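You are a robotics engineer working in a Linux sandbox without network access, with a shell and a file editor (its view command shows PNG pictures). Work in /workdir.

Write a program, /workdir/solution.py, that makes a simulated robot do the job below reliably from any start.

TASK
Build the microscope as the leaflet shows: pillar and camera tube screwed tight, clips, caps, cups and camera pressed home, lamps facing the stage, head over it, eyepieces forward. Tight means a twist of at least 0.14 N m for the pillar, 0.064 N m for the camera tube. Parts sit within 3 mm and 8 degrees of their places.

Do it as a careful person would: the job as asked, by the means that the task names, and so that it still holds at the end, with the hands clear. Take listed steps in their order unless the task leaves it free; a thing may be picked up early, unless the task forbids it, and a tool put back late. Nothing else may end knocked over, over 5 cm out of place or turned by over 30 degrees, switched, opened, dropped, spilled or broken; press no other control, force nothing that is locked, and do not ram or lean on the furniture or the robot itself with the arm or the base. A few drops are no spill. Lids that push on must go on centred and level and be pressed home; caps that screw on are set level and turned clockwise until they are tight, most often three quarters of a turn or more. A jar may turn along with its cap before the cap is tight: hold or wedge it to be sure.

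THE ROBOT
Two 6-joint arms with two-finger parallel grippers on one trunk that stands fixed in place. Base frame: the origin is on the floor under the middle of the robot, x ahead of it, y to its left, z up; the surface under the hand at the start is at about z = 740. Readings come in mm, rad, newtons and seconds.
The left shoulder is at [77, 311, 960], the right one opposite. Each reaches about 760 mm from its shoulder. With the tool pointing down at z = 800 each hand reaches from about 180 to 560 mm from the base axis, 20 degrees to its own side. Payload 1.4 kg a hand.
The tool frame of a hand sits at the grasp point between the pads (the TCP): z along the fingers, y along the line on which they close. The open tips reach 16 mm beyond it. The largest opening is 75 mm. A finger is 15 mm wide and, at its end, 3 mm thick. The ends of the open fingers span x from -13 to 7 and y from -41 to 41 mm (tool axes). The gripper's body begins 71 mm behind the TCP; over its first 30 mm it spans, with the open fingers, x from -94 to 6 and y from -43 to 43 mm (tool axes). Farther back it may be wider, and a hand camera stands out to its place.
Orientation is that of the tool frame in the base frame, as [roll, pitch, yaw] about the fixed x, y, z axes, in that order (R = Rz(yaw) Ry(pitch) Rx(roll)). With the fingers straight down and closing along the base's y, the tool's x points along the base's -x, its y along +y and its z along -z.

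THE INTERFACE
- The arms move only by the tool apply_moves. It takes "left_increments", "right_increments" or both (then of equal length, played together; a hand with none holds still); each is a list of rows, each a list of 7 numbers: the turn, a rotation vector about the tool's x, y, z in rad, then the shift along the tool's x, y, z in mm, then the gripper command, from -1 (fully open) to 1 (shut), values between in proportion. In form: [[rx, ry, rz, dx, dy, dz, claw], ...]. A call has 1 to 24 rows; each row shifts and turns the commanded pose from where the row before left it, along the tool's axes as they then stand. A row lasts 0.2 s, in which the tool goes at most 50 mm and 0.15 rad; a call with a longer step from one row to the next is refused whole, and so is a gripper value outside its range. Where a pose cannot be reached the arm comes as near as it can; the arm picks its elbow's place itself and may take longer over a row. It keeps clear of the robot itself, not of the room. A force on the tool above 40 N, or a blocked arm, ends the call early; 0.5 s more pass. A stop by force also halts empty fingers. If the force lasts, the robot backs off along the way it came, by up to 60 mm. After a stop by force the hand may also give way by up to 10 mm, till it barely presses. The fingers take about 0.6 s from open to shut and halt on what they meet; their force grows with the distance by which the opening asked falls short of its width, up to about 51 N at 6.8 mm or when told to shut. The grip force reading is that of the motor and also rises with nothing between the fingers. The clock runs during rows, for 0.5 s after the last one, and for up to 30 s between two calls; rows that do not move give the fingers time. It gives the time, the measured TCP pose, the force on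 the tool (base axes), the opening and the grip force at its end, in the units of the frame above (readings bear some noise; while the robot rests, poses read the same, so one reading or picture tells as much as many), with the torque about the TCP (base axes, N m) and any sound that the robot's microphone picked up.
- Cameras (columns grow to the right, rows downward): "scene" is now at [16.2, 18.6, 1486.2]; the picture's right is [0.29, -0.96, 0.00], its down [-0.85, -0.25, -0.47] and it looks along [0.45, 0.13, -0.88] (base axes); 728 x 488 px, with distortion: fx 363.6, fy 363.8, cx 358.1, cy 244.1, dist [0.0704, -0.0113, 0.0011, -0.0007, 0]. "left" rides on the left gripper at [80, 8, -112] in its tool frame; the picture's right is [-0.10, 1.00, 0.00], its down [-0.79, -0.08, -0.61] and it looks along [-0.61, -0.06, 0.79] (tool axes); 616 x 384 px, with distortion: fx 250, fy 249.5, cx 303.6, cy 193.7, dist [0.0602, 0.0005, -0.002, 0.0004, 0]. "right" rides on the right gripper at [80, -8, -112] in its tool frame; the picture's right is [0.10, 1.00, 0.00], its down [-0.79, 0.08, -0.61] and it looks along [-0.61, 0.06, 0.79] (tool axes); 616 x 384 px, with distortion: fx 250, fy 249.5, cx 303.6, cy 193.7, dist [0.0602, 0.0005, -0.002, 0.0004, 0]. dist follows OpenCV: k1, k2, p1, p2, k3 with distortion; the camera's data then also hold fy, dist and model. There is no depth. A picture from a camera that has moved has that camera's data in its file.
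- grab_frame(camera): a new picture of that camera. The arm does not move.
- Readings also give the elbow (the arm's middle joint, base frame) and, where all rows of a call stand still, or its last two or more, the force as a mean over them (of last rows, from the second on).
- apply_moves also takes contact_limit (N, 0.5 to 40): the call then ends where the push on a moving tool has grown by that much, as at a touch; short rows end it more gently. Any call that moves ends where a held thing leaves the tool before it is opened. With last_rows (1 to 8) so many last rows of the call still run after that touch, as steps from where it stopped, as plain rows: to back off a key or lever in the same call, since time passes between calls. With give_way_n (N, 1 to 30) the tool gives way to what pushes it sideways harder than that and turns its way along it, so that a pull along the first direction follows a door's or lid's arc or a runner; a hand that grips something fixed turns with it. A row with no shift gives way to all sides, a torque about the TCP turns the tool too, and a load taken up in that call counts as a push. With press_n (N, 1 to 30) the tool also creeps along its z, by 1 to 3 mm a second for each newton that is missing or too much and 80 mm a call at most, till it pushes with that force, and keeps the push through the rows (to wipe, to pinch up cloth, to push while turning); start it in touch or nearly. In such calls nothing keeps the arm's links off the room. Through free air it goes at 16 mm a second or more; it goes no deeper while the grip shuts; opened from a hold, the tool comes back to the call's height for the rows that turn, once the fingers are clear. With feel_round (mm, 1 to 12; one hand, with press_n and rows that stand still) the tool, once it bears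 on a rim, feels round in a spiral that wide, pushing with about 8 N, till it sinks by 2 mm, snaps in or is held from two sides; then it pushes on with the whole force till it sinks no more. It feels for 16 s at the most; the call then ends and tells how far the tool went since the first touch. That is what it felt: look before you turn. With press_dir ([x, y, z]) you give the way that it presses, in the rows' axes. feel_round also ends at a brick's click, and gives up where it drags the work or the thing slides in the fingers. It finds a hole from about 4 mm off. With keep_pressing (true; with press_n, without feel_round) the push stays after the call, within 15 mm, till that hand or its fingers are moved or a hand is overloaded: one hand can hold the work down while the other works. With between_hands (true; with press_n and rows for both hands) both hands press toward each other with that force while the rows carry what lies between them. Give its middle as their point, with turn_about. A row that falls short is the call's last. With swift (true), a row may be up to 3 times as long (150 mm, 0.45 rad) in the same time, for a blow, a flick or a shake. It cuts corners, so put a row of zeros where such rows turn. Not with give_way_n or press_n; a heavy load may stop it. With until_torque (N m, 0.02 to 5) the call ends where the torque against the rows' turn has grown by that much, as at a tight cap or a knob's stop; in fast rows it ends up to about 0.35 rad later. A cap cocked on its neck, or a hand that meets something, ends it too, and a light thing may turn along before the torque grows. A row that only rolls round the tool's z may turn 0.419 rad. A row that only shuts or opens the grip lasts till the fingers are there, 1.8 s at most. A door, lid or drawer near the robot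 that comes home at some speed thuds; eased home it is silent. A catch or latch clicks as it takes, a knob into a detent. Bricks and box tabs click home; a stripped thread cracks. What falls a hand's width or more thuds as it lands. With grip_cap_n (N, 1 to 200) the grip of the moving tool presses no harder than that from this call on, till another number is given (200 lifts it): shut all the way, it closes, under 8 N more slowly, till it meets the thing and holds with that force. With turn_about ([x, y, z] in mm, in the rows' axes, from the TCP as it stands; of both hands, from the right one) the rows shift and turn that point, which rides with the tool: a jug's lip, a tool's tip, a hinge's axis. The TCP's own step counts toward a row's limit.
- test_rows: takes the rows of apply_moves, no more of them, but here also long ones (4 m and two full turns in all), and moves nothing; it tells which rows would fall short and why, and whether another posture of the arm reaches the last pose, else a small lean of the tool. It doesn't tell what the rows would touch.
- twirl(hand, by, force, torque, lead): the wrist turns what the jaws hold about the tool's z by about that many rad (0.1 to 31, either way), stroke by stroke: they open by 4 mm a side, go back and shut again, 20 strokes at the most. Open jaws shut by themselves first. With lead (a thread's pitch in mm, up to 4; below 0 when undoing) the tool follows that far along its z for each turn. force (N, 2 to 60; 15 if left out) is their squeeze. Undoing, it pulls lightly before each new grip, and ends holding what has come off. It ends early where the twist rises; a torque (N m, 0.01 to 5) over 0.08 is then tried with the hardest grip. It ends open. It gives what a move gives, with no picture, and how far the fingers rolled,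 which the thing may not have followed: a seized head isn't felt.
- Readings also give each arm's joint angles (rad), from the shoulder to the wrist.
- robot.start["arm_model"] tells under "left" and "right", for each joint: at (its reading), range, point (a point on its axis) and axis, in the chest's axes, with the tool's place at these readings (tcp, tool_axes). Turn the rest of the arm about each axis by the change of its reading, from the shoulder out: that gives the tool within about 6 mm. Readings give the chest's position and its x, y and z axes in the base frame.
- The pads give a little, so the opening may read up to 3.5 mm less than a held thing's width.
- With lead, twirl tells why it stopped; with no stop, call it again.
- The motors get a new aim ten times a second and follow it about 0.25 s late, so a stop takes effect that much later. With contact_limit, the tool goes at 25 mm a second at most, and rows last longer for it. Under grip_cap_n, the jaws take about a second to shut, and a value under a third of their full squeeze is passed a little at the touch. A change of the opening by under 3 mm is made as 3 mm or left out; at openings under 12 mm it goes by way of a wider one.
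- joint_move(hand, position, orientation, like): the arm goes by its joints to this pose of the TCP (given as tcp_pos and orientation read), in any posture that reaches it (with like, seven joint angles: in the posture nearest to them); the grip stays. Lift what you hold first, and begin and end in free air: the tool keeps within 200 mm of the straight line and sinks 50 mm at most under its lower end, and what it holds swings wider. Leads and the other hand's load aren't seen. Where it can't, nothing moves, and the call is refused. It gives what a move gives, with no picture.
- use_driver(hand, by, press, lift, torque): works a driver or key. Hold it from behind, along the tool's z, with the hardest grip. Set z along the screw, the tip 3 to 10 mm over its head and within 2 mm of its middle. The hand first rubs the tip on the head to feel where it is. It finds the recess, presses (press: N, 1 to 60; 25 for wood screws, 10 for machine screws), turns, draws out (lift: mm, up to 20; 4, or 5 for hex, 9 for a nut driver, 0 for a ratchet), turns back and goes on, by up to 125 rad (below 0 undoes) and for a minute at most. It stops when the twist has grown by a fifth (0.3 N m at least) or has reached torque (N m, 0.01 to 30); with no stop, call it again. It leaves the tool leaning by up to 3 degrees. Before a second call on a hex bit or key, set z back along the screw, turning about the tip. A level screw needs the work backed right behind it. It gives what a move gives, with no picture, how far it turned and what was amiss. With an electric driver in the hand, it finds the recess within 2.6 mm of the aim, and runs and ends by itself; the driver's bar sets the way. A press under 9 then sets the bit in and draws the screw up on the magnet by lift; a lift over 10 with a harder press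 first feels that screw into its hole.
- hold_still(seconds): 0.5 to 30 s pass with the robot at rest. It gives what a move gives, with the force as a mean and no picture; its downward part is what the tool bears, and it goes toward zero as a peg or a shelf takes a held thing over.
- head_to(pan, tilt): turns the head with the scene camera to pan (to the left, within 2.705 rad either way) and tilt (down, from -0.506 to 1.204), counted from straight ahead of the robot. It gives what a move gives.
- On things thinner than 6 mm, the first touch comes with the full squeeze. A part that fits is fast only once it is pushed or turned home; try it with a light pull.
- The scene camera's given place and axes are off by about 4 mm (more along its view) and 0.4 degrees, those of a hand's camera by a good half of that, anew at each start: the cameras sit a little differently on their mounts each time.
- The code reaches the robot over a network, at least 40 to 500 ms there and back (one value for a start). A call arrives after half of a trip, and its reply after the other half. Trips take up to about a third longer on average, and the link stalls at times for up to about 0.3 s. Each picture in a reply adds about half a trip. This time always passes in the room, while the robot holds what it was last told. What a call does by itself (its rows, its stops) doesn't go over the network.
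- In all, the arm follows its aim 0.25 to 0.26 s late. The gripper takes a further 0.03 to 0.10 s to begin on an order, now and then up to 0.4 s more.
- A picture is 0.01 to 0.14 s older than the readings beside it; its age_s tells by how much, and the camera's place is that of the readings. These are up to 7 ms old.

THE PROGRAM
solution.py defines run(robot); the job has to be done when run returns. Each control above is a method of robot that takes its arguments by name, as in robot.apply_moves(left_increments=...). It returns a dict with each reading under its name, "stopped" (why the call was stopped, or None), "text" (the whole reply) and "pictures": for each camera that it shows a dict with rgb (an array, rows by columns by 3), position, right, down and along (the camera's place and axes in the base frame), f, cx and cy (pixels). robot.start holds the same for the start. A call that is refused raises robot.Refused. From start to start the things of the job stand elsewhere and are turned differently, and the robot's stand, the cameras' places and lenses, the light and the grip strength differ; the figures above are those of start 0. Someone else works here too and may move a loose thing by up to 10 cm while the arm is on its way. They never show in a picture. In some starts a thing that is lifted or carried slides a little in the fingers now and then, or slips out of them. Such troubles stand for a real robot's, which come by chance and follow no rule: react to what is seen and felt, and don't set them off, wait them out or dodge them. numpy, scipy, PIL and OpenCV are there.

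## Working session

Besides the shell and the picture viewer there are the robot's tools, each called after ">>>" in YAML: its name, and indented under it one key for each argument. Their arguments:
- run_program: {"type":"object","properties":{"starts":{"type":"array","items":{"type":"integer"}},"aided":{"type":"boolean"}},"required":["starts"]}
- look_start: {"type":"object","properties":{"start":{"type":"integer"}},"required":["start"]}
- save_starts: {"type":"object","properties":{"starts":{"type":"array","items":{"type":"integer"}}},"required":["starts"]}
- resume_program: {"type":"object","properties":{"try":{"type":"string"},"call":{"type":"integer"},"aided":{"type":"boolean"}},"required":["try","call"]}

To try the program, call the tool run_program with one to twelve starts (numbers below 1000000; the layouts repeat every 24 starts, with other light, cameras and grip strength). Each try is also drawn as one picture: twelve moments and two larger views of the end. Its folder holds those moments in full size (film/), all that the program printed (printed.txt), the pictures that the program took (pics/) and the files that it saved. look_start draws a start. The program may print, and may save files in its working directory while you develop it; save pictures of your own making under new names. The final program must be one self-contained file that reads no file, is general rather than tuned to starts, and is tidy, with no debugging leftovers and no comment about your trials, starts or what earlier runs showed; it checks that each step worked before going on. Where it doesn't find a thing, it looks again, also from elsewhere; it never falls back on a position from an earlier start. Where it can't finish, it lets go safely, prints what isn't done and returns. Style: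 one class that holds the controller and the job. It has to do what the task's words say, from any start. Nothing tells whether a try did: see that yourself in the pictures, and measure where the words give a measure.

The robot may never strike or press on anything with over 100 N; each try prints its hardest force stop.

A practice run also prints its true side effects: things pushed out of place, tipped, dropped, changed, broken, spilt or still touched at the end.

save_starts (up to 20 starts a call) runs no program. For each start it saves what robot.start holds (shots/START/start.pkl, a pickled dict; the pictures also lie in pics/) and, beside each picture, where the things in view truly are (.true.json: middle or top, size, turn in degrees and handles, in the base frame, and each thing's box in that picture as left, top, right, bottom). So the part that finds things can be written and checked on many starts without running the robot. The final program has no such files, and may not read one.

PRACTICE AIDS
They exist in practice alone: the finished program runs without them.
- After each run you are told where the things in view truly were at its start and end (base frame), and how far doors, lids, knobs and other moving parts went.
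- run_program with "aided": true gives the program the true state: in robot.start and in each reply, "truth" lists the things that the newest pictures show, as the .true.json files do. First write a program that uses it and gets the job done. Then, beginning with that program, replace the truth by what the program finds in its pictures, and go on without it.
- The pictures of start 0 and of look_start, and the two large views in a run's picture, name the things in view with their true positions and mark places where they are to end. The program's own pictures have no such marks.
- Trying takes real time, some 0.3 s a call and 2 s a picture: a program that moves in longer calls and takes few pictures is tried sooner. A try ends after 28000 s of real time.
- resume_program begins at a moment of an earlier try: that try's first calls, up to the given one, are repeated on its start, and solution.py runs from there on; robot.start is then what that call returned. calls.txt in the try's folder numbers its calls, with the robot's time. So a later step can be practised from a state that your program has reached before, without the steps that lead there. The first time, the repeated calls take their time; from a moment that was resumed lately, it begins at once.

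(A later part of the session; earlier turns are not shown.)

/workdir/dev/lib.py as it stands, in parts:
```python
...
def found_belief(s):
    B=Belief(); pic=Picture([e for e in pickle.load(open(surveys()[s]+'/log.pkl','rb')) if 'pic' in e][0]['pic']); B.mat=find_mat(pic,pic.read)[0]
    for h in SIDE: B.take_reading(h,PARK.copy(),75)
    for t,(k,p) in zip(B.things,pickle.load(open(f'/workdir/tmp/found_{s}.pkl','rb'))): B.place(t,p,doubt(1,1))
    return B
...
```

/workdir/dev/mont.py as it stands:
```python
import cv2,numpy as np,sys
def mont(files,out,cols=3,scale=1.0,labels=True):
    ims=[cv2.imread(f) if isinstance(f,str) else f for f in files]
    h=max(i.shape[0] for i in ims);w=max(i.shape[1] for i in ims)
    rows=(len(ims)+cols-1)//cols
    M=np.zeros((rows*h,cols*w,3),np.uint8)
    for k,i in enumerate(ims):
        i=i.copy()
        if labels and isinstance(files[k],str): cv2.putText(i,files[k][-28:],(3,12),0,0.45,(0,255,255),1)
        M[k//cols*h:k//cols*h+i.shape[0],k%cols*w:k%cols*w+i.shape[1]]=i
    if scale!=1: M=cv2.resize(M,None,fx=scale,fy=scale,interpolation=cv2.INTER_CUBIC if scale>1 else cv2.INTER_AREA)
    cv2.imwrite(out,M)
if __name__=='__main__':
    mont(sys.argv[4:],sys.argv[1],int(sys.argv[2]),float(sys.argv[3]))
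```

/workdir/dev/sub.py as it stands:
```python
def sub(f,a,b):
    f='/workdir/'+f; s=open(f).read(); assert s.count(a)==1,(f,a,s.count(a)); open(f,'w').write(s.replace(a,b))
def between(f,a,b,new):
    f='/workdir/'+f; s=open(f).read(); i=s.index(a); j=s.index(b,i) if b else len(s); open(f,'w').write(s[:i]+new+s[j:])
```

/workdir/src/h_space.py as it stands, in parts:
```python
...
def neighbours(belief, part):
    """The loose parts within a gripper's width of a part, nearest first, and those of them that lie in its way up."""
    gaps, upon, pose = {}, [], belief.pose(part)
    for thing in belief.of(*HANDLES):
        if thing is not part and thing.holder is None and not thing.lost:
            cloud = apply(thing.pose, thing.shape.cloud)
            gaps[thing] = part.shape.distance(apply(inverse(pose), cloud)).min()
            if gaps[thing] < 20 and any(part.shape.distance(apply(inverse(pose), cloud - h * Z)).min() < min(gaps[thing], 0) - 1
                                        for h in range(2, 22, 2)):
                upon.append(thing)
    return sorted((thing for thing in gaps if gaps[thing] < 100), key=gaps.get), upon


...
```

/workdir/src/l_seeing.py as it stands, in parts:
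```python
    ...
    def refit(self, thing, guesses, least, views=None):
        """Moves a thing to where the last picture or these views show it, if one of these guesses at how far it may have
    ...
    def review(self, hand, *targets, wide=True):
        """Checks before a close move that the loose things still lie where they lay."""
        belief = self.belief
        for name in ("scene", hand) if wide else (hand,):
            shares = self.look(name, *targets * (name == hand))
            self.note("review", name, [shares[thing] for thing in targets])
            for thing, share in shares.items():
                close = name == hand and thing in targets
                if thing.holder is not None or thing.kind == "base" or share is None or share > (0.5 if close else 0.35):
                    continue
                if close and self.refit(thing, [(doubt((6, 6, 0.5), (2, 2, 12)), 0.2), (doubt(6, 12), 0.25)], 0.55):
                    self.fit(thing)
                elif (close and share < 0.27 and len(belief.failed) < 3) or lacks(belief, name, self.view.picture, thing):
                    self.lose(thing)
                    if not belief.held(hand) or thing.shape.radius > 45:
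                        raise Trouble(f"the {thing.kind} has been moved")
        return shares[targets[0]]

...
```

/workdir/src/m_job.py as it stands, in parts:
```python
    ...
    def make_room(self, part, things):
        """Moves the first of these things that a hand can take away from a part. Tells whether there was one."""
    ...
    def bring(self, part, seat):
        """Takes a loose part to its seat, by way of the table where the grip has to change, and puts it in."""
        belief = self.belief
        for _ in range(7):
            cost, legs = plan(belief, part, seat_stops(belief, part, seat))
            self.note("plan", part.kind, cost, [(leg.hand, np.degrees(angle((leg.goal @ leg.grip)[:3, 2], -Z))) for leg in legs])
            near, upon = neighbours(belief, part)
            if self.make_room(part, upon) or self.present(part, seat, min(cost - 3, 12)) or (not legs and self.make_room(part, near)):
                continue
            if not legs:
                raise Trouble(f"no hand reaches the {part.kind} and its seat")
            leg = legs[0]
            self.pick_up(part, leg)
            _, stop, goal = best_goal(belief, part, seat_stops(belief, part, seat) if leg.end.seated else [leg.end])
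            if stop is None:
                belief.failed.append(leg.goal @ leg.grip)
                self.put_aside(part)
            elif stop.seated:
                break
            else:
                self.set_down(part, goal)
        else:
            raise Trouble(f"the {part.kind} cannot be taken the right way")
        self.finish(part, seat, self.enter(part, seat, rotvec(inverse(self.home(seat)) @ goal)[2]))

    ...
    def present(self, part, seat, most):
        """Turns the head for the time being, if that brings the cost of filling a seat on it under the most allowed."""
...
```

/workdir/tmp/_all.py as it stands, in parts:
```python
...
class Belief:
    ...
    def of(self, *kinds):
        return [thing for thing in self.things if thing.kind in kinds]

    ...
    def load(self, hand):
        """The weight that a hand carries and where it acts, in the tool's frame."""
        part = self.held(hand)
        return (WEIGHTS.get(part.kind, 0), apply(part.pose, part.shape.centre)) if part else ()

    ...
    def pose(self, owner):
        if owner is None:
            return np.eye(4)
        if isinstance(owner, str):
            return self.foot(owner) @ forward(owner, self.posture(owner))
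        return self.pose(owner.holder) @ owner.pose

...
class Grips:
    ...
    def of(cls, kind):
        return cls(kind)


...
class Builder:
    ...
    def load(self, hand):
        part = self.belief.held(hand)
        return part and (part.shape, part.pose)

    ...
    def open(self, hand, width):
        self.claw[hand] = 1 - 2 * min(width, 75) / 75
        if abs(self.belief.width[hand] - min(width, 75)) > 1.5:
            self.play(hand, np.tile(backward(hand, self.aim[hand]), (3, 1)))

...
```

```bash
cd /workdir; for s in 4 9; do echo == $s; awk '/DONE eyepiece/{n++} n>=2' runs/035_start$s/log.txt | grep -v "review\|SAVED\|push\|find " | cut -c1-135 | head -48; done
```

```text
== 4
1547 == DONE eyepiece 
1547 plan cup 1.36 ((left 47.39))
1569 grasp cup [-1.1 0.8 -0.9|0.5 -0.0 -0.2] 21.70 32.90
1571 held None 21.70
1575 held None 30.40
1579 watch ((None 0.84) (0.85 0.82)) [ 0.5 -3.5 10.7] ~[-0.9  0.   0.5] t33/32 y19.0 z970.0
1582 STRAINED (-24.00 -8.00 4.00 10.00 34.00 -9.00)
1583 poised [0. 0.] [-2.9 -3.9 1.6|-0.9 0.6 -0.5]
1587 dipped 4.60 [-3.1 -6.6  3.4]
1590 watch ((None 0.61) (0.61 0.81)) [-3.1 -8.1  5.4] ~[-1.  -0.9  0.5] t31/30 y21.0 z963.0
1596 watch ((None None)) [-0.2 -8.1  6.1] ~[-1.9  0.1  1.5] t30/30 y21.0 z963.0
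1598 STRAINED (-22.00 -14.00 -2.00 4.00 49.00 -7.00)
1599 poised [0. 0.] [-3.2 -7.9 3.5|-1.2 1.0 -1.6]
1599 TROUBLE something is in the way of the cup
1606 held 0.73 31.00
1610 down [-2.2 1.0 -0.3|0.3 0.4 -0.1]
1615 plan cup 1.33 ((left 25.36))
1626 grasp cup [-0.4 -0.1 -0.7|0.2 0.5 -0.0] 21.50 32.90
1628 held None 21.50
1631 held 0.86 30.60
1636 watch ((0.82 0.84) (0.80 0.83)) [-0.3  0.6 11.6] ~[-0.6  0.3  0.3] t31/32 y70.0 z973.0
1639 poised [0. 0.] [-0.3 0.2 -1.9|-0.2 -0.3 0.2]
1640 dipped 4.60 [-0.6 -0.8  2.7]
1643 watch ((0.86 0.85) (0.78 0.83)) [-0.9 -0.7  1.6] ~[-0.9 -0.7  0.5] t31/32 y69.0 z963.0
   SOUND 1649 heard: snap snap
1653 confirm cup 0.78 [-0.1 -0.2  0.2] tilt 1.14 yaw 0.00 ~[-0.2  0.6 -0.7] t30/31 y68.0 z963.0
1653 == DONE cup 
1653 plan cup 4.56 ((right 22.50) (left 48.13))
1667 grasp cup [-0.0 0.6 -0.2|-0.4 0.2 0.2] 21.70 32.90
1669 held None 21.70
1674 held None 21.70
1678 down [-2.8 -2.0 -0.2|-0.3 0.6 -0.1]
1681 plan cup 1.38 ((left 47.81))
1693 grasp cup [0.1 0.5 0.6|0.0 0.4 -0.1] 22.20 32.90
1695 held None 21.70
1698 held None 30.80
1702 watch ((None 0.01) (0.36 0.50)) [ 0.4 -3.1 10.4] ~[-0.   2.2  5.1] t31/31 y86.0 z967.0
1708 poised [0. 0.] [0.2 0.6 1.0|-0.2 0.0 -0.0]
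1712 dipped 4.60 [-1.3 -0.1  3.4]
1718 watch ((None 0.17)) [-1.1  3.1 10.9] ~[-0.5  1.8  4.4] t31/31 y85.0 z971.0
1718 TROUBLE the eyepiece is not seen where it was
1725 held 0.66 31.00
1730 down [-0.4 -0.7 2.0|-0.1 0.3 -0.2]
1735 plan cup 2.07 ((left 69.96))
1741 retrace arm 0.13 0.25 36.00
1754 grasp cup [0.1 0.1 -0.4|-0.0 -0.5 0.4] 21.90 32.90
1756 retrace arm 0.14 0.35 9.00
1756 held None 21.90
== 9
1527 == DONE eyepiece 
1527 plan cup 1.20 ((left 47.99))
1537 grasp cup [-0.4 -0.2 -0.0|0.3 0.3 0.0] 21.60 32.90
1539 held None 21.20
1541 held None 29.90
1545 watch ((0.86 0.85) (0.85 0.71)) [-1.4 -2.5 13.8] ~[ 0.2 -0.6  0.9] t32/32 y-137.0 z973.0
1549 STRAINED (1.00 -11.00 -3.00 -65.00 -10.00 2.00)
1550 poised [0. 0.] [3.6 -1.3 6.2|-0.3 -1.0 -0.1]
1550 TROUBLE something is in the way of the cup
1556 held 0.86 31.00
1559 down [-1.2 0.7 -0.0|0.0 0.4 0.2]
1564 plan cup 1.18 ((left 53.57))
1575 grasp cup [-0.2 -0.0 0.8|-0.1 0.4 0.1] 21.60 32.90
1577 held None 21.60
1580 held None 31.00
1585 watch ((0.85 None) (0.78 0.73)) [ 1.1 -3.3 12.2] ~[0.4 0.9 0.9] t29/30 y-40.0 z971.0
1587 poised [0. 0.] [-0.5 0.4 0.2|-0.0 -0.1 0.0]
1591 dipped 4.60 [0.1 1.7 4.5]
1595 watch ((0.81 None)) [2.1 3.4 7.5] ~[0.3 1.6 0.5] t33/33 y-40.0 z971.0
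1599 poised [ 0.  -0.3] [-0.6 0.3 1.1|0.3 0.1 0.2]
1601 dipped 4.60 [-0.3 -0.7  1.7]
1603 retrace arm 0.57 0.57 0.00
1604 watch ((0.70 0.60) (0.78 0.87)) [-0.2 -0.3  1.6] ~[0.6 1.8 0.9] t31/31 y-40.0 z964.0
   SOUND 1610 heard: snap snap
1614 confirm cup 0.70 [ 0.1 -0.3 -0.3] tilt 2.74 yaw 0.01 ~[-0.8  0.6 -1.6] t34/31 y-40.0 z963.0
1614 == DONE cup 
1614 plan cup 1.20 ((right 57.95))
1626 grasp cup [-0.8 0.4 -0.3|0.1 0.2 -0.2] 21.60 32.90
1628 held None 21.60
1632 held 0.85 31.00
1636 watch ((0.80 0.84) (0.83 0.77)) [ 1.3 -2.7 11.9] ~[0.7 1.6 0.3] t31/30 y157.0 z972.0
1641 poised [0. 0.] [0.2 -0.3 2.2|0.1 -0.4 -0.3]
1644 dipped 4.60 [-1.4 -1.   2.1]
1647 watch ((0.87 None) (0.85 None)) [-1.  -0.3  2. ] ~[0.6 0.9 0.3] t30/30 y158.0 z964.0
   SOUND 1652 heard: snap snap
1656 confirm cup 0.86 [-0.1  0.   0.3] tilt 1.48 yaw -0.00 ~[-0.3  0.   0.4] t32/31 y157.0 z963.0
1656 == DONE cup 
CRASH Traceback (most recent call last):
  File "solution.py", line 9, in run
    b.build(); b.note('== END')
    ~~~~~~~^^
  File "/workdir/runs/035_start9/prog.py", line 2795, in build
    self.inspect()
    ~~~~~~~~~~~~^^
  File "/workdir/runs/035_start9/prog.py", line 2771, in inspect
    self.unsettle(part, 2)
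    ~~~~~~~~~~~~~^^^^^^^^^
  File "/workdir/runs/035_start9/prog.py", line 2524, in unsettle
```

```bash
cd /workdir; awk '$1>=1693' runs/035_start4/log.txt | grep -v "SAVED\|push\|find " | cut -c1-135 | head -60; cd dev; S=300 C=4 python show.py 035_start4 '1697:cup*2' '1701:cup*2' '1702:cup*2' '1718:cup*2' 2>&1 | tail -1; ls ../runs/035_start4/seen | sort -n | awk -F. '$1>1690 && $1<1760' | tr '\n' ' '
```

```text
   SOUND 407 heard: snap snap
   SOUND 447 heard: pop pop
   SOUND 449 heard: snap snap
   SOUND 562 heard: snap snap
   SOUND 608 heard: pop pop
   SOUND 610 heard: snap snap
   STOP 655 stopped in row 24 (left hand): the force on the tool passed its limit at 40 N (the readings are from after the stop); the c
   SOUND 1089 heard: snap snap
   STOP 1544 stopped in row 3 (right hand): the arm was blocked; the commanded pose is now the measured one
   SOUND 1649 heard: snap snap
1693 grasp cup [0.1 0.5 0.6|0.0 0.4 -0.1] 22.20 32.90
1695 review left (None) ~[-2.8 -0.3 -0.8] t1/1 y44.0 z768.0
1695 held None 21.70
1698 review left (None 0.51) ~[-0.  -0.7  0.9] t31/31 y-165.0 z941.0
1698 held None 30.80
1702 watch ((None 0.01) (0.36 0.50)) [ 0.4 -3.1 10.4] ~[-0.   2.2  5.1] t31/31 y86.0 z967.0
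1708 poised [0. 0.] [0.2 0.6 1.0|-0.2 0.0 -0.0]
1712 dipped 4.60 [-1.3 -0.1  3.4]
1718 watch ((None 0.17)) [-1.1  3.1 10.9] ~[-0.5  1.8  4.4] t31/31 y85.0 z971.0
1718 TROUBLE the eyepiece is not seen where it was
1724 review scene (0.86)
1725 review left (0.66) ~[-160.2  -42.3 -200.7] t4/31 y67.0 z963.0
1725 held 0.66 31.00
1730 down [-0.4 -0.7 2.0|-0.1 0.3 -0.2]
1733 review left (0.68) ~[-158.7  -47.5 -216.6] t3/31 y67.0 z963.0
1735 plan cup 2.07 ((left 69.96))
1740 review scene (None)
1741 retrace arm 0.13 0.25 36.00
1741 review left (0.72) ~[-158.8  -46.6 -216.4] t2/31 y67.0 z963.0
1743 review left (0.81) ~[-158.8  -46.4 -216.3] t2/31 y67.0 z963.0
1754 grasp cup [0.1 0.1 -0.4|-0.0 -0.5 0.4] 21.90 32.90
1756 retrace arm 0.14 0.35 9.00
1756 review left (None) ~[-162.6  -42.6 -193. ] t1/31 y67.0 z963.0
1756 held None 21.90
1760 review left (0.86 0.60) ~[0.6 0.5 0.8] t31/31 y-165.0 z941.0
1760 held 0.86 31.20
1765 watch ((0.86 0.69) (0.80 0.71)) [ 0.3 -2.8 13.6] ~[-1.2 -0.2  1.1] t31/29 y-79.0 z973.0
1768 poised [0. 0.] [-0.4 0.3 0.1|0.1 0.0 0.4]
1770 dipped 4.60 [-0.3 -0.3  2.4]
1773 watch ((0.86 0.86) (0.76 0.50)) [-0.3 -0.1  0.9] ~[-1.1 -0.2 -0.4] t32/31 y-79.0 z964.0
   SOUND 1779 heard: snap snap
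1783 confirm cup 0.86 [0.  0.1 0. ] tilt 1.43 yaw -0.00 ~[-0.2  0.5  0.2] t32/31 y-84.0 z963.0
1783 == DONE cup 
CRASH Traceback (most recent call last):
  File "solution.py", line 9, in run
    b.build(); b.note('== END')
    ~~~~~~~^^
  File "/workdir/runs/035_start4/prog.py", line 2795, in build
    self.inspect()
    ~~~~~~~~~~~~^^
  File "/workdir/runs/035_start4/prog.py", line 2771, in inspect
    self.unsettle(part, 2)
    ~~~~~~~~~~~~~^^^^^^^^^
  File "/workdir/runs/035_start4/prog.py", line 2524, in unsettle
    self.belief.covariance[span, span] += doubt(0.15, (0.3 * part.seat.lean, 0.3 * part.seat.lean, degrees))
                                                             ^^^^^^^^^^^^^^
AttributeError: 'NoneType' object has no attribute 'lean'
FileNotFoundError: [Errno 2] No such file or directory: '/workdir/runs/035_start4/seen/1697.pkl'
1695.pkl 1698.pkl 1701.pkl 1702.pkl 1718.pkl 1724.pkl 1725.pkl 1733.pkl 1740.pkl 1741.pkl 1743.pkl 1756.pkl 
```

```bash
cd /workdir/dev; S=300 C=4 python show.py 035_start4 '1698:cup*2.5' '1701:cup*2.5' '1702:cup*2.5' '1718:cup*2.5' 2>&1 | tail -1; sed -n 1,37p ../src/k_control.py; grep -B6 -A6 "STOP 655" ../runs/035_start4/log.txt | cut -c1-150
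```

```text
# ---------------------------------------------------------------- the controller and the job

STIFFNESS = np.array([80, 78, 80, 20, 10, 10.0])
FRICTION = np.array([4.3, 4.3, 4.3, 5.5, 6, 6.5]) * 1e-3
SQUEEZE = {"filter": 12, "plate": 15, "cap": 35, "cup": 28, "eyepiece": 30, "sleeve": 25, "tube": 30}
SCREWS = {"pillar": SimpleNamespace(squeeze=35, press=2, twist=0.21, strokes=1, turns=4, lead=1.5, last=200 * DEG),
          "tube": SimpleNamespace(squeeze=16, press=6, twist=0.15, strokes=2, turns=3, lead=1.0, last=50 * DEG)}
ASKEW = {"clip": 4 * DEG, "lamp": 4 * DEG, "arm": 0.9 * DEG, "head": 2.5 * DEG}


def likeliest(misses, catch):
    """Where best to aim for a seat's mouth, counted from where it is seen, when a part has met its rim at these spots."""
    spots = np.mgrid[-4:4.1:0.25, -4:4.1:0.25].reshape(2, -1).T * catch
    likely = (1 + ((spots / catch) ** 2).sum(1) / 6) ** -3
    for miss in misses:
        likely *= 1 - 0.85 * np.exp(-(np.linalg.norm(spots - miss, axis=1) / catch) ** 4)
    return spots[(np.exp(-cdist(spots, spots, "sqeuclidean") / (1 + catch ** 2)) @ likely).argmax()]


class Trouble(Exception):
    """A step has not worked."""


class Builder:
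    """Builds the microscope."""

    def __init__(self, robot):
        self.robot, self.belief = robot, Belief()
        self.aim = {hand: tool_pose(robot.start, hand) for hand in SIDE}
        self.claw = {hand: -1.0 for hand in SIDE}
        self.drift = {hand: 20 for hand in SIDE}
        self.steps, self.snapped, self.missing = leaflet_steps(), False, []
        self.random, self.setbacks = np.random.default_rng(0), (Trouble, robot.Refused, np.linalg.LinAlgError)
        self.take(robot.start)

    # ------------------------------------------------------------ moving the arms

644 confirm lamp 0.76 [-0.2 -0.2  0.6] tilt 2.64 yaw 152.86 ~[ 4.5  2.  -0. ] t3/3 y7.0 z788.0
644 stroke lamp left -152.86 -14.56 78.41 [  0.  -26.6  52.6]
648 review scene (None)
649 review left (0.85) ~[3.9 2.4 0.4] t2/3 y7.0 z788.0
651 review left (0.52) ~[3.6 2.5 0.3] t1/3 y7.0 z788.0
654 grasp lamp [0.3 0.0 -0.2|0.1 0.2 0.0] 16.00 17.00
   STOP 655 stopped in row 24 (left hand): the force on the tool passed its limit at 40 N (the readings are from after the stop); the commanded pose i
655 TROUBLE the left arm stopped: stopped in row 24 (left hand): the force on the tool passed its limit at 40 N (the readings are from after the stop)
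656 TROUBLE in recovery the left arm cannot reach
656 TROUBLE in recovery the left arm cannot reach
656 TROUBLE in recovery the left arm cannot reach
656 TROUBLE in recovery the left arm cannot reach
656 stroke lamp left -151.44 -14.42 83.30 [  0.  -26.6  52.6]
```

View /workdir/tmp/m.png

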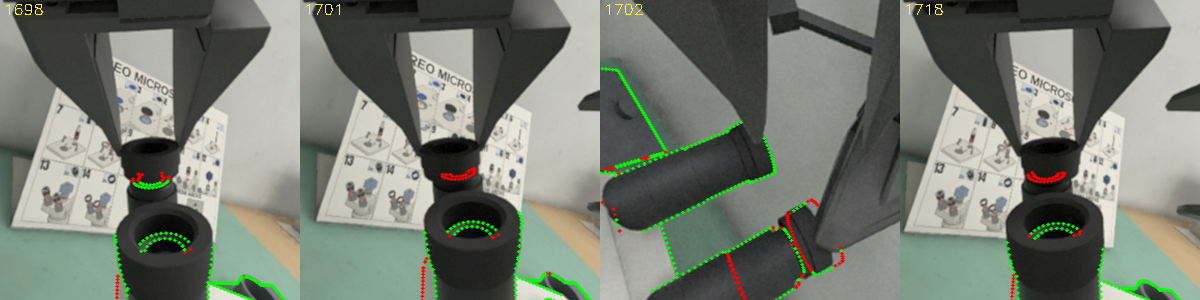

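```bash
cd /workdir; grep -B22 "lamp does not go in" runs/035_start14/log.txt | grep -v "push\|poised" | cut -c1-130 | tail -12; grep -B7 -A3 "tube is not in the grip" runs/035_start4/log.txt | cut -c1-130; grep -h "TROUBLE" runs/035_start*/log.txt | cut -d' ' -f3- | cut -c1-60 | sort | uniq -c | sort -rn | head -40
```

```text
664 watch ((0.84 0.81) (0.80 0.78)) [-0.3  0.6 20.3] ~[-0.4 -1.1  0.5] t0/1 y-5.0 z808.0
682 dipped 11 [ 2.6 -3.   9.3]
694 dipped 11 [ 0.8 -2.2  9.8]
715 dipped 11 [-1.5 -2.8 10.5]
720 watch ((0.84 0.80) (0.81 0.79)) [-0.1 -1.5 21.6] ~[ 0.2 -0.6 -0.3] t0/0 y-5.0 z810.0
729 dipped 11 [-1.7 -1.9 10.3]
740 dipped 11 [-1.3  0.  10. ]
743 TROUBLE the lamp does not go in
1216 SEARCHED () MB 282
1216 == SAVED search clock 2316 cpu 182 real 2622
1216 plan tube 10.72 ((left 30.00) (left 74.48))
1219 review scene (None)
1220 review left (0.74) ~[-0.7 -0.1 -0.3] t90/90 y164.0 z755.0
1222 review left (0.76) ~[-0.7 -0.1 -0.3] t91/90 y164.0 z755.0
1227 grasp tube [0.2 0.8 0.4|0.1 -0.3 -0.2] 43.30 30.00
1229 TROUBLE the tube is not in the grip
1233 SEARCH False (tube)
1243 find tube 1.15 1.13 False True
1243 find tube 0.95 1.13 True True
1243 SEARCHED () MB 282
1243 == SAVED search clock 2379 cpu 191 real 2687
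1243 plan tube 11.76 ((left 22.50) (left 89.36))
1246 review scene (None)
1247 review left (0.56) ~[-1.9  0.  -0.5] t91/90 y168.0 z755.0
1249 review left (0.46) ~[-2.   0.1 -0.6] t91/90 y168.0 z755.0
1257 grasp tube [-0.5 -0.7 0.1|-0.7 -0.1 -0.1] 42.90 30.00
1259 TROUBLE the tube is not in the grip
1263 SEARCH False (tube)
1274 find tube 1.15 1.12 False True
1274 find tube 0.95 1.12 True True
1274 SEARCHED () MB 282
1274 == SAVED search clock 2449 cpu 201 real 2755
1274 plan tube 12.33 ((left 7.50) (left 82.05))
1277 review scene (None)
1278 review left (0.60) ~[-0.9 -0.  -0.6] t90/90 y169.0 z755.0
1280 review left (0.58) ~[-0.9 -0.1 -0.6] t90/90 y169.0 z755.0
1286 grasp tube [0.2 0.1 -0.1|-0.1 -0.0 0.1] 42.90 30.00
1288 TROUBLE the tube is not in the grip
1292 SEARCH False (tube)
1303 find tube 1.15 1.06 False False
1303 find tube 0.95 1.06 True False
--
1325 SEARCHED () MB 282
1325 == SAVED search clock 2581 cpu 218 real 2885
1325 plan tube 12.03 ((right 52.50) (left 74.83))
1328 review scene (None)
1329 review right (0.38) ~[-2.2  0.5 -0.9] t90/91 y169.0 z755.0
1331 review right (0.33) ~[-2.3  0.5 -1. ] t90/91 y169.0 z755.0
1342 grasp tube [-1.0 -1.1 -1.6|-0.3 0.8 0.4] 41.60 30.00
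1344 TROUBLE the tube is not in the grip
1348 SEARCH False (tube)
1358 find tube 1.15 1.14 False True
1358 find tube 0.95 1.14 True True
1358 SEARCHED () MB 282
1358 == SAVED search clock 2651 cpu 227 real 2957
1358 plan tube 12.72 ((right 96.91))
1361 review scene (0.83)
1362 review right (0.76) ~[-1.6  0.1 -0.6] t90/91 y164.0 z755.0
1364 review right (0.73) ~[-1.7  0.  -0.7] t90/91 y164.0 z755.0
1368 grasp tube [0.3 0.3 -0.6|-0.1 -0.0 -0.1] 43.30 30.00
1370 TROUBLE the tube is not in the grip
1374 == FAILED tube the tube is not in the grip
1374 == SAVED tube clock 2688 cpu 233 real 3000
1374 SEARCH False (tube)
1385 find tube 1.15 1.23 True True
     80 no hand can turn the arm
     48 no hand can turn the clip
     32 in recovery the left arm cannot reach
     16 no hand can turn the lamp
     16 no hand can press the clip home
     14 the base has been moved
     12 something is in the way at the head
      9 the left arm cannot reach
      9 something is in the way at the camera
      8 the tube is not found
      8 the plate does not lie flat in its recess
      8 the clip has not snapped in
      8 no hand reaches the clip and its seat
      7 in recovery the left arm stopped: stopped in row 9 (left han
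      6 something is in the way at the clip
      5 the tube is not in the grip
      5 the right arm finds no free way
      5 the left arm finds no free way
      5 the clip is not found
      3 the eyepiece has been moved
      3 the clip does not go in
      3 the camera is not in the grip
      3 in recovery the right arm stopped: stopped in row 9 (right h
      2 the right arm stopped: stopped in row 24 (right hand): the a
      2 the right arm stopped: out of reach
      2 the head has been moved
      2 the clip is not in the grip
      2 something is in the way of the cup
      2 something is in the way at the arm
      2 in recovery the head has been moved
      1 the tube has been moved
      1 the sleeve has been moved
      1 the right arm stopped: stopped in row 6 (right hand): the he
      1 the right arm stopped: stopped in row 3 (right hand): the he
      1 the right arm cannot reach
      1 the left arm stopped: stopped in row 9 (left hand): the held
      1 the left arm stopped: stopped in row 9 (left hand): the arm 
      1 the left arm stopped: stopped in row 4 (left hand): the held
      1 the left arm stopped: stopped in row 24 (left hand): the for
      1 the left arm stopped: stopped in row 18 (left hand): the hel
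```

```bash
cd /workdir/dev; S=300 C=4 python show.py 035_start4 '1220:tube*2' '1222:tube*1.5' '1249:tube*1.5' '1364:tube*1.5' 2>&1 | tail -1; awk '$1>=1385 && $1<1470' ../runs/035_start4/log.txt | grep -v "SOUND\|STOP\|push" | cut -c1-130 | head -20
```

```text
1385 find tube 1.15 1.23 True True
1385 SEARCHED () MB 282
1385 == SAVED search clock 2709 cpu 235 real 3025
1385 == DONE head 
1385 == SAVED head clock 2709 cpu 235 real 3025
1385 TROUBLE no hand can turn the lamp
1385 TROUBLE no hand can turn the lamp
1385 TROUBLE no hand can turn the lamp
1385 TROUBLE no hand can turn the lamp
1385 TROUBLE no hand can turn the lamp
1385 TROUBLE no hand can turn the lamp
1385 TROUBLE no hand can turn the lamp
1385 TROUBLE no hand can turn the lamp
1385 == FAILED lamp no hand can turn the lamp
1385 == SAVED lamp clock 2709 cpu 241 real 3031
1385 TROUBLE no hand can turn the clip
1385 TROUBLE no hand can turn the clip
1385 TROUBLE no hand can turn the clip
1385 TROUBLE no hand can turn the clip
1385 TROUBLE no hand can turn the clip
```

View /workdir/tmp/m.png

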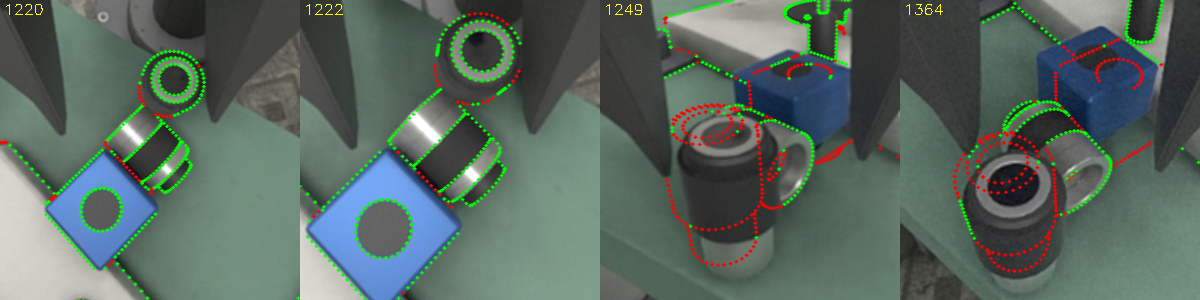

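```bash
cd /workdir/dev; python - <<'EOF'
from sub import *
sub('src/l_seeing.py','''                if close and self.refit(thing,''','''                beside = name == hand and thing.kind in HANDLES and np.linalg.norm((belief.pose(targets[0]) - thing.pose)[:3, 3]) < 90
                if (close or beside) and self.refit(thing,''')
sub('src/h_space.py','''    """The loose parts within a gripper's width of a part, nearest first, and those of them that lie in its way up."""''','''    """The loose parts within a gripper's width of a part, nearest first; those within a finger's; those in its way up."""''')
sub('src/h_space.py','''    return sorted((thing for thing in gaps if gaps[thing] < 100), key=gaps.get), upon''','''    return *(sorted((thing for thing in gaps if gaps[thing] < most), key=gaps.get) for most in (100, 18)), upon''')
sub('src/m_job.py','''            near, upon = neighbours(belief, part)
            if self.make_room(part, upon) or self.present(part, seat, min(cost - 3, 12)) or (not legs and self.make_room(part, near)):
                continue
''','''            near, close, upon = neighbours(belief, part)
            hemmed = near if not legs else close if len(belief.failed) > 1 or not np.allclose(legs[0].take, legs[0].grip) else []
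            if self.make_room(part, upon) or self.present(part, seat, min(cost - 3, 12)) or self.make_room(part, hemmed):
                continue
''')
EOF
cat t21.py; ls ../shots | head -30 | tr '\n' ' '
```

```text
import os
from lib import *
cv2.setNumThreads(1)
for s in map(int,sys.argv[1:]):
    B=found_belief(s); base=B.of('base')[0]; t0=time.time(); line=[]; done=[base]
    for group in leaflet_steps():
        for i,seat in enumerate(group):
            ps=[t for t in done if t.kind==seat.on]; seat.parent=ps[i%len(ps)]
            c=[t for t in B.of(seat.kind) if t not in done]; c.sort(key=lambda t:t.lost); part=c[0]
            if part.lost: line.append(seat.kind+' ?')
            else:
                cost,legs=plan(B,part,seat_stops(B,part,seat)); S=B.pose(seat.parent)@seat.pose; near,upon=neighbours(B,part)
                if not legs and seat.on in('head','tube','eyepiece'):
                    head=B.of('head')[0]
                    for y in (30,-30,60,-60):
                        head.pose=about_z(head.seat.pose,y*DEG); line.append('y%d %.1f'%(y,plan(B,part,seat_stops(B,part,seat))[0])); head.pose=head.seat.pose
                for t in near if not legs else ():
                    c0,l0=plan(B,t,table_stops(B,t,[B.pose(part)[:3,3]])); line.append('aside %s %.1f'%(t.kind,c0))
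                    if l0: t.pose=l0[0].goal; cost,legs=plan(B,part,seat_stops(B,part,seat))
                    if legs: line.append('now %.1f'%cost); break
                def d(l): return l.hand[0].upper()+'%d>%d'%tuple(np.degrees(np.arccos(-p[2,2].clip(-1,1)))+.5 for p in ((part.pose if l is legs[0] else l.start.poses[0])@l.take,l.goal@l.grip))
                if upon or cost>float(os.environ.get('OVER',11)): line.append('%s %s %.0f '%(seat.kind[:4],part.pose[:2,3].round().astype(int),cost)+','.join(map(d,legs))+(' y%d'%round(np.degrees(rotvec(inverse(S)@legs[-1].end.poses[0])[2])) if legs and legs[-1].end.cost else '')+(' UPON %s'%[t.kind for t in upon] if upon else '')+(' near %s'%[t.kind for t in near] if not legs else ''))
            part.holder,part.pose,part.seat=seat.parent,seat.pose.copy(),seat; done.append(part)
    print('%d (%d,%d) %.0fs: '%(s,*base.pose[:2,3],time.time()-t0)+' | '.join(line),flush=True)
0 1 10 11 12 13 14 15 16 17 18 19 2 20 21 22 23 3 4 5 6 7 8 9 
```

```bash
cd /workdir/dev; sed -i 's/near,upon=neighbours/near,close,upon=neighbours/' t21.py; (OVER=8.5 python t21.py 4 5 6 8 10 11 13 16 19 12 18 0 > ../tmp/a.txt 2>&1 &  OVER=8.5 python t21.py 1 2 3 7 9 14 15 17 20 21 22 23 > ../tmp/b.txt 2>&1; wait) ; cat ../tmp/a.txt ../tmp/b.txt
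```

```text
4 (664,7) 25s: clip [457 203] 12 L8>15,L30>60 y-30 | lamp [515 348] 12 L47>68 y135 | lamp [478 440] 11 L46>46,R33>75 y-45 | arm [660 328] 16 L45>45,L15>15,R60>60 y-45
5 (600,158) 17s: clip [333 409] 10 L30>60 y-30 | clip [592 520] 16 L36>35,L30>60 y-45 | lamp [294 323] 9 L9>86 y105 | head [ 801 -166] 9 R74>75
6 (535,40) 20s: clip [327  11] 10 R3>2,R30>60 | aside head 7.7 | clip [ 744 -333] inf  UPON ['head'] near ['head'] | lamp [388 302] 9 L46>68 y165
8 (535,135) 15s: aside sleeve 2.7 | clip [479 507] inf  near ['sleeve'] | clip ?
10 (524,17) 13s: clip [649 395] 13 L38>38,R30>60 y-30 | lamp [483 179] 10 L23>23,R53>38 y90 | head [ 651 -146] 12 R75>75 y60
11 (545,55) 18s: clip [343 198] 13 L15>2,L30>60 y-75 | clip [362 273] 9 L2>2,R45>45 | lamp [564 159] 9 L39>71 y165 | head [ 676 -139] 11 R58>59,R14>75 y-90
13 (602,167) 14s: clip [485 352] 12 L2>2,L30>60 y90 | clip [479 578] 16 L40>40,L30>60 y120 | y30 inf | y-30 1.7 | y60 inf | y-60 1.3 | cup [ 473 -293] inf  near []
16 (541,63) 41s: clip [433 334] 11 L32>60 y-90 | aside lamp 7.9 | clip [433 493] inf  near ['lamp'] | aside sleeve 2.7 | now 7.8 | head [ 742 -160] 19 R69>75,L29>60
19 (443,131) 23s: clip [543 569] 14 L50>50,R30>60 | lamp [577 132] 10 L32>75 y165 | head [660 -70] 12 L59>59,R6>67 y-75
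12 (478,106) 21s: clip [690 430] 9 L47>45 y150 | clip [340 319] 9 L2>2,R45>45 | lamp [542 432] 9 L8>8,L53>38 y-60 | lamp [691 243] 15 L44>42,R53>38 y90 | cup [ 753 -239] 11 R53>53,L0>30
18 (548,132) 21s: clip [307 279] 13 L6>5,R30>60 y-30 | clip [446 441] 17 L2>15,L30>60 y-60 | cap [674 -64] 9 R52>53,L45>45 | cup [ 769 -217] 13 R54>53,L37>58
0 (455,130) 29s: clip [413 396] 11 L2>2,L30>60 y-75 | clip [223 581] 14 L31>60 y165 | lamp [214 122] 9 L29>60 y135
1 (473,37) 28s: 
2 (468,-19) 20s: clip [447 113] 12 L14>15,R30>60 y-45
3 (458,44) 19s: clip [230  34] 10 L45>45 y180 | lamp [405 543] 9 L46>45 y-165
7 (492,-14) 12s: head [ 627 -223] 11 R59>59,L1>60 y90
9 (467,85) 36s: clip [657 478] 19 L44>45,R30>60 y-15 | lamp [561 229] 12 L31>30,R53>38 y-135
14 (507,49) 19s: clip [325  31] 10 R2>2,R30>60 y-15 | clip [676 174] 17 L43>43,R30>60 y-15 | lamp [408 220] 10 L50>75 y150
15 (519,138) 21s: clip [325 148] 10 L2>2,R30>60 | clip [255 526] 10 L2>2,R30>60 y-15 | lamp [563 558] 9 L38>38,L18>82 | lamp [405 599] 9 L43>45 y165 | head [ 649 -301] 9 R74>75 y75
17 (509,153) 16s: clip [333 155] 11 L2>2,L30>60 y-75 | clip [624 606] 22 L52>38 y180 | lamp [324 615] 10 L46>46,L18>82 | lamp ?
20 (459,-6) 35s: clip [433 316] 11 L3>2,L30>60 y-75 | clip [331 159] 12 L14>15,L30>60 y-75 | lamp [647 290] 12 L38>38,R45>45 y90
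21 (505,39) 19s: clip [426 246] 10 L2>2,R30>60 | clip [248 260] 11 L5>5,R45>45 y15
22 (487,69) 22s: clip [697 383] 14 L47>47,R30>60 y-15 | clip [329 515] 11 L52>37 y-60 | lamp [489 217] 10 L10>86 y165 | head [ 724 -247] 10 R75>75 y75
23 (486,184) 25s: clip [295  21] 11 R2>2,R30>60 | lamp [616 321] 13 L36>38,L30>60 y135
```

```bash
cd /workdir; head -22 src/a_geometry.py; grep -n "TRACE" src/*.py; grep -n "self.note\|self.spy" src/*.py | grep -v "^\S*\s*self.note(.*)$"
```

```text
import contextlib
import functools
import itertools
import math
import re
from types import SimpleNamespace

import cv2
import numpy as np
from scipy.ndimage import map_coordinates
from scipy.sparse.csgraph import dijkstra
from scipy.spatial import ConvexHull
from scipy.spatial.distance import cdist
from scipy.spatial.transform import Rotation

X, Y, Z = np.eye(3)
DEG = math.pi / 180


# ---------------------------------------------------------------- rigid motions (mm, rad)

def unit(v):
src/i_finder.py:305:        TRACE.append((thing.kind, fill, share, counted, free, share + 0.5 * fill, belief.pose(thing)))
src/i_finder.py:334:TRACE = []
src/m_job.py:139:        views and self.note("watch", shares, seen, self.offset(part, seat), self.spy_on(part))
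```

```bash
cd /workdir/dev; cat t55.py; sed -n 30,70p lib.py | grep -A16 "def found_belief"; cat > t59.py <<'EOF'
from lib import *
for s in map(int,sys.argv[1:]):
    B=found_belief(s); T=json.load(open(f'/workdir/shots/{s}/pics/000_scene.true.json')) if glob.glob(f'/workdir/shots/{s}/pics/000_scene.true.json') else None
    print(s,'mat',B.mat.ravel(),[(t.pose[:3,3].round(),t.pose[2,:3].round(2)) for t in B.of('clip')])
    T=T['things'] if isinstance(T,dict) else T
    if T: print('   true',[(x['centre'],x['tilt'],x['yaw']) for x in T if 'clip' in x['name']])
EOF
python t59.py 6 8 16 17 9
```

```text
from lib import *
g=Grips.of('clip'); R={}
for T,p,c,s in zip(g.tools,g.points,g.costs,g.spares):
    if abs(T[1,1])>0.999 and T[0,2]<-0.5 and abs(p[1])<1:
        up=T[0,:3]; t=np.linspace(0,13.2,133); q=apply(inverse(T),np.outer(t,Z)); on=(q[:,0]>-7)&(q[:,0]<7.5)&(q[:,2]<16.2)
        low=5.25+apply(T,CORNERS)[:,0].min()
        if low>0: R.setdefault((int(np.sign(-T[2,0])),round(math.degrees(math.atan2(up[0],-up[2])))),[]).append((round(c,2),'z%.1f low%.1f bite%.1f'%(p[2],low,on.sum()/10)))
for k in sorted(R): print(k,sorted(R[k])[:3])
6 mat [ 239.55 -433.48  950.62  549.61] [(array([327.,  11., 745.]), array([ 1.  ,  0.04, -0.02])), (array([ 744., -333.,  761.]), array([ 0.34, -0.25, -0.91]))]
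   true [([314.0, 21.0, 745.0], 90, 131.0), ([394.0, 471.0, 750.0], 90, 9.0)]
8 mat [ 287.49 -334.77  993.25  643.11] [(array([479., 507., 755.]), array([ 0.08,  0.3 , -0.95])), (array([-10000.,      0., -10000.]), array([0., 0., 1.]))]
   true [([488.0, 498.0, 745.0], 66, 38.0), ([322.0, 518.0, 748.0], 90, -165.0)]
16 mat [ 284.9  -442.51  998.5   534.54] [(array([433., 334., 750.]), array([ 1.  ,  0.03, -0.03])), (array([433., 493., 757.]), array([-0.6 , -0.72, -0.35]))]
   true [([421.0, 323.0, 750.0], 90, -121.0), ([444.0, 513.0, 748.0], 90, 53.0)]
17 mat [ 243.39 -346.26  961.48  644.84] [(array([333., 155., 745.]), array([1.  , 0.04, 0.01])), (array([624., 606., 745.]), array([1.  , 0.04, 0.01]))]
   true [([623.0, 607.0, 745.0], 90, 17.0), ([335.0, 167.0, 745.0], 90, 49.0)]
9 mat [ 196.78 -384.65  888.05  578.59] [(array([657., 478., 745.]), array([ 1.  ,  0.03, -0.01])), (array([371., 403., 750.]), array([1.  , 0.05, 0.  ]))]
   true [([383.0, 403.0, 749.0], 90, 9.0), ([660.0, 492.0, 745.0], 90, 62.0)]
```

```bash
cd /workdir; grep -n -A6 "def joint_angles\|def tool_pose" src/*.py; python -m pyflakes --version; ls runs/035_start23/state_* | tail -30 | xargs -n1 basename | tr '\n' ' '; grep -n "SAVED" runs/035_start23/log.txt | awk '{print $1,$4}' | tr '\n' ' '; sed -n 298,336p src/i_finder.py
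```

```text
src/e_kinematics.py:92:def tool_pose(reply, hand):
src/e_kinematics.py-93-    return frame(reply[hand + "_tcp_pos"], Rotation.from_euler("xyz", reply[hand + "_orientation"]).as_matrix())
src/e_kinematics.py-94-
src/e_kinematics.py-95-
src/e_kinematics.py:96:def joint_angles(reply, hand):
src/e_kinematics.py-97-    yaw, lift, _, elbow, pitch, swivel, roll = reply[hand + "_joint angles"]
src/e_kinematics.py-98-    return np.array([yaw, lift, elbow, pitch, swivel - math.pi / 2, roll]) * np.where([1, 0, 0, 0, 1, 1], -SIDE[hand], 1)
src/e_kinematics.py-99-
src/e_kinematics.py-100-
src/e_kinematics.py-101-def gripper_balls():
src/e_kinematics.py-102-    """Balls that fill a gripper: x, y, z in the tool's frame, radius, and the share of the opening that adds to y."""
state_1120.pkl state_1159.pkl state_1240.pkl state_125.pkl state_1285.pkl state_1370.pkl state_1520.pkl state_1548.pkl state_1565.pkl state_1813.pkl state_1848.pkl state_1902.pkl state_1942.pkl state_200.pkl state_2036.pkl state_265.pkl state_764.pkl state_77.pkl state_817.pkl state_981.pkl 29:77 search 52:125 filter 79:200 plate 111:265 clip 271:764 clip 298:817 lamp 372:981 lamp 408:1120 pillar 432:1159 sleeve 476:1240 arm 499:1285 cap 541:1370 head 603:1520 tube 619:1548 head 631:1565 arm 749:1813 camera 771:1848 eyepiece 801:1902 eyepiece 828:1942 cup 876:2036 cup         found = counted = 0
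        for i in np.argsort(-sharp)[:6]:
            if sharp[i] > 0.1 and (counted < 1.5 or found > 0.3 * counted):
                belief.recall(views[i].arms)
                share = belief.observe(views[i].name, views[i].picture, thing, least=0.3)
                found, counted = (found + sharp[i] * share, counted + sharp[i]) if share is not None else (found, counted)
        share = found / (counted + 0.05)
        TRACE.append((thing.kind, fill, share, counted, free, share + 0.5 * fill, belief.pose(thing)))
        results.append((share + 0.5 * fill, share, counted, apply(pose, thing.shape.middle), belief.state()))
    results.sort(key=lambda result: -result[0])
    merit, share, counted, _, state = results[0] if results else (0, 0, 0, None, start)
    belief.restore(state if merit > least and share > (0.45 if thing.kind == "clip" else 0.33) else start)
    belief.recall(start[3])
    thing.clues, thing.sure = [result[3] for result in results], merit > 1.1 and counted > 2.2
    for view in () if thing.lost else views:
        view.draw(thing.shape, thing.pose)
    for tray in belief.of(HOMES[thing.kind][0]) if thing.kind in HOMES and not thing.lost else ():
        if np.linalg.norm(apply(reversed_(tray), HOMES[thing.kind][1]) - thing.pose[:3, 3]) < 20:
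            belief.place(tray, reversed_(tray), doubt((2, 2, 0.05), (0.02, 0.02, 0.7)))
    return merit


def lacks(belief, name, picture, thing):
    """Whether a picture has the colours of what lies behind a thing rather than the thing's own."""
    scene, camera, index = belief.scene(), belief.camera(name, picture)[0], belief.things.index(thing)
    inside = apply(inverse(camera) @ scene[index][1], Stencil.of(thing.kind)[0].points[:100])
    pixels, (_, material, owner) = picture.project(inside), cast(scene, camera, unit(inside))
    behind = cast(scene[:index] + scene[index + 1:], camera, unit(inside))[1]
    seen = (owner == index) & picture.contains(pixels, 3) & (inside[:, 2] > 20) & (behind < HAND) & (behind != material)
    if seen.sum() < 30:
        return False
    tint = tints(picture.sample(pixels[None, seen])[0], belief.greens[name])
    own, other = (likeness(tint, *TINTS[which[seen]].swapaxes(0, 1)) for which in (material, behind))
    return np.mean(other > own + 8) > 0.6


TRACE = []
python3.13: No module named pyflakes
```

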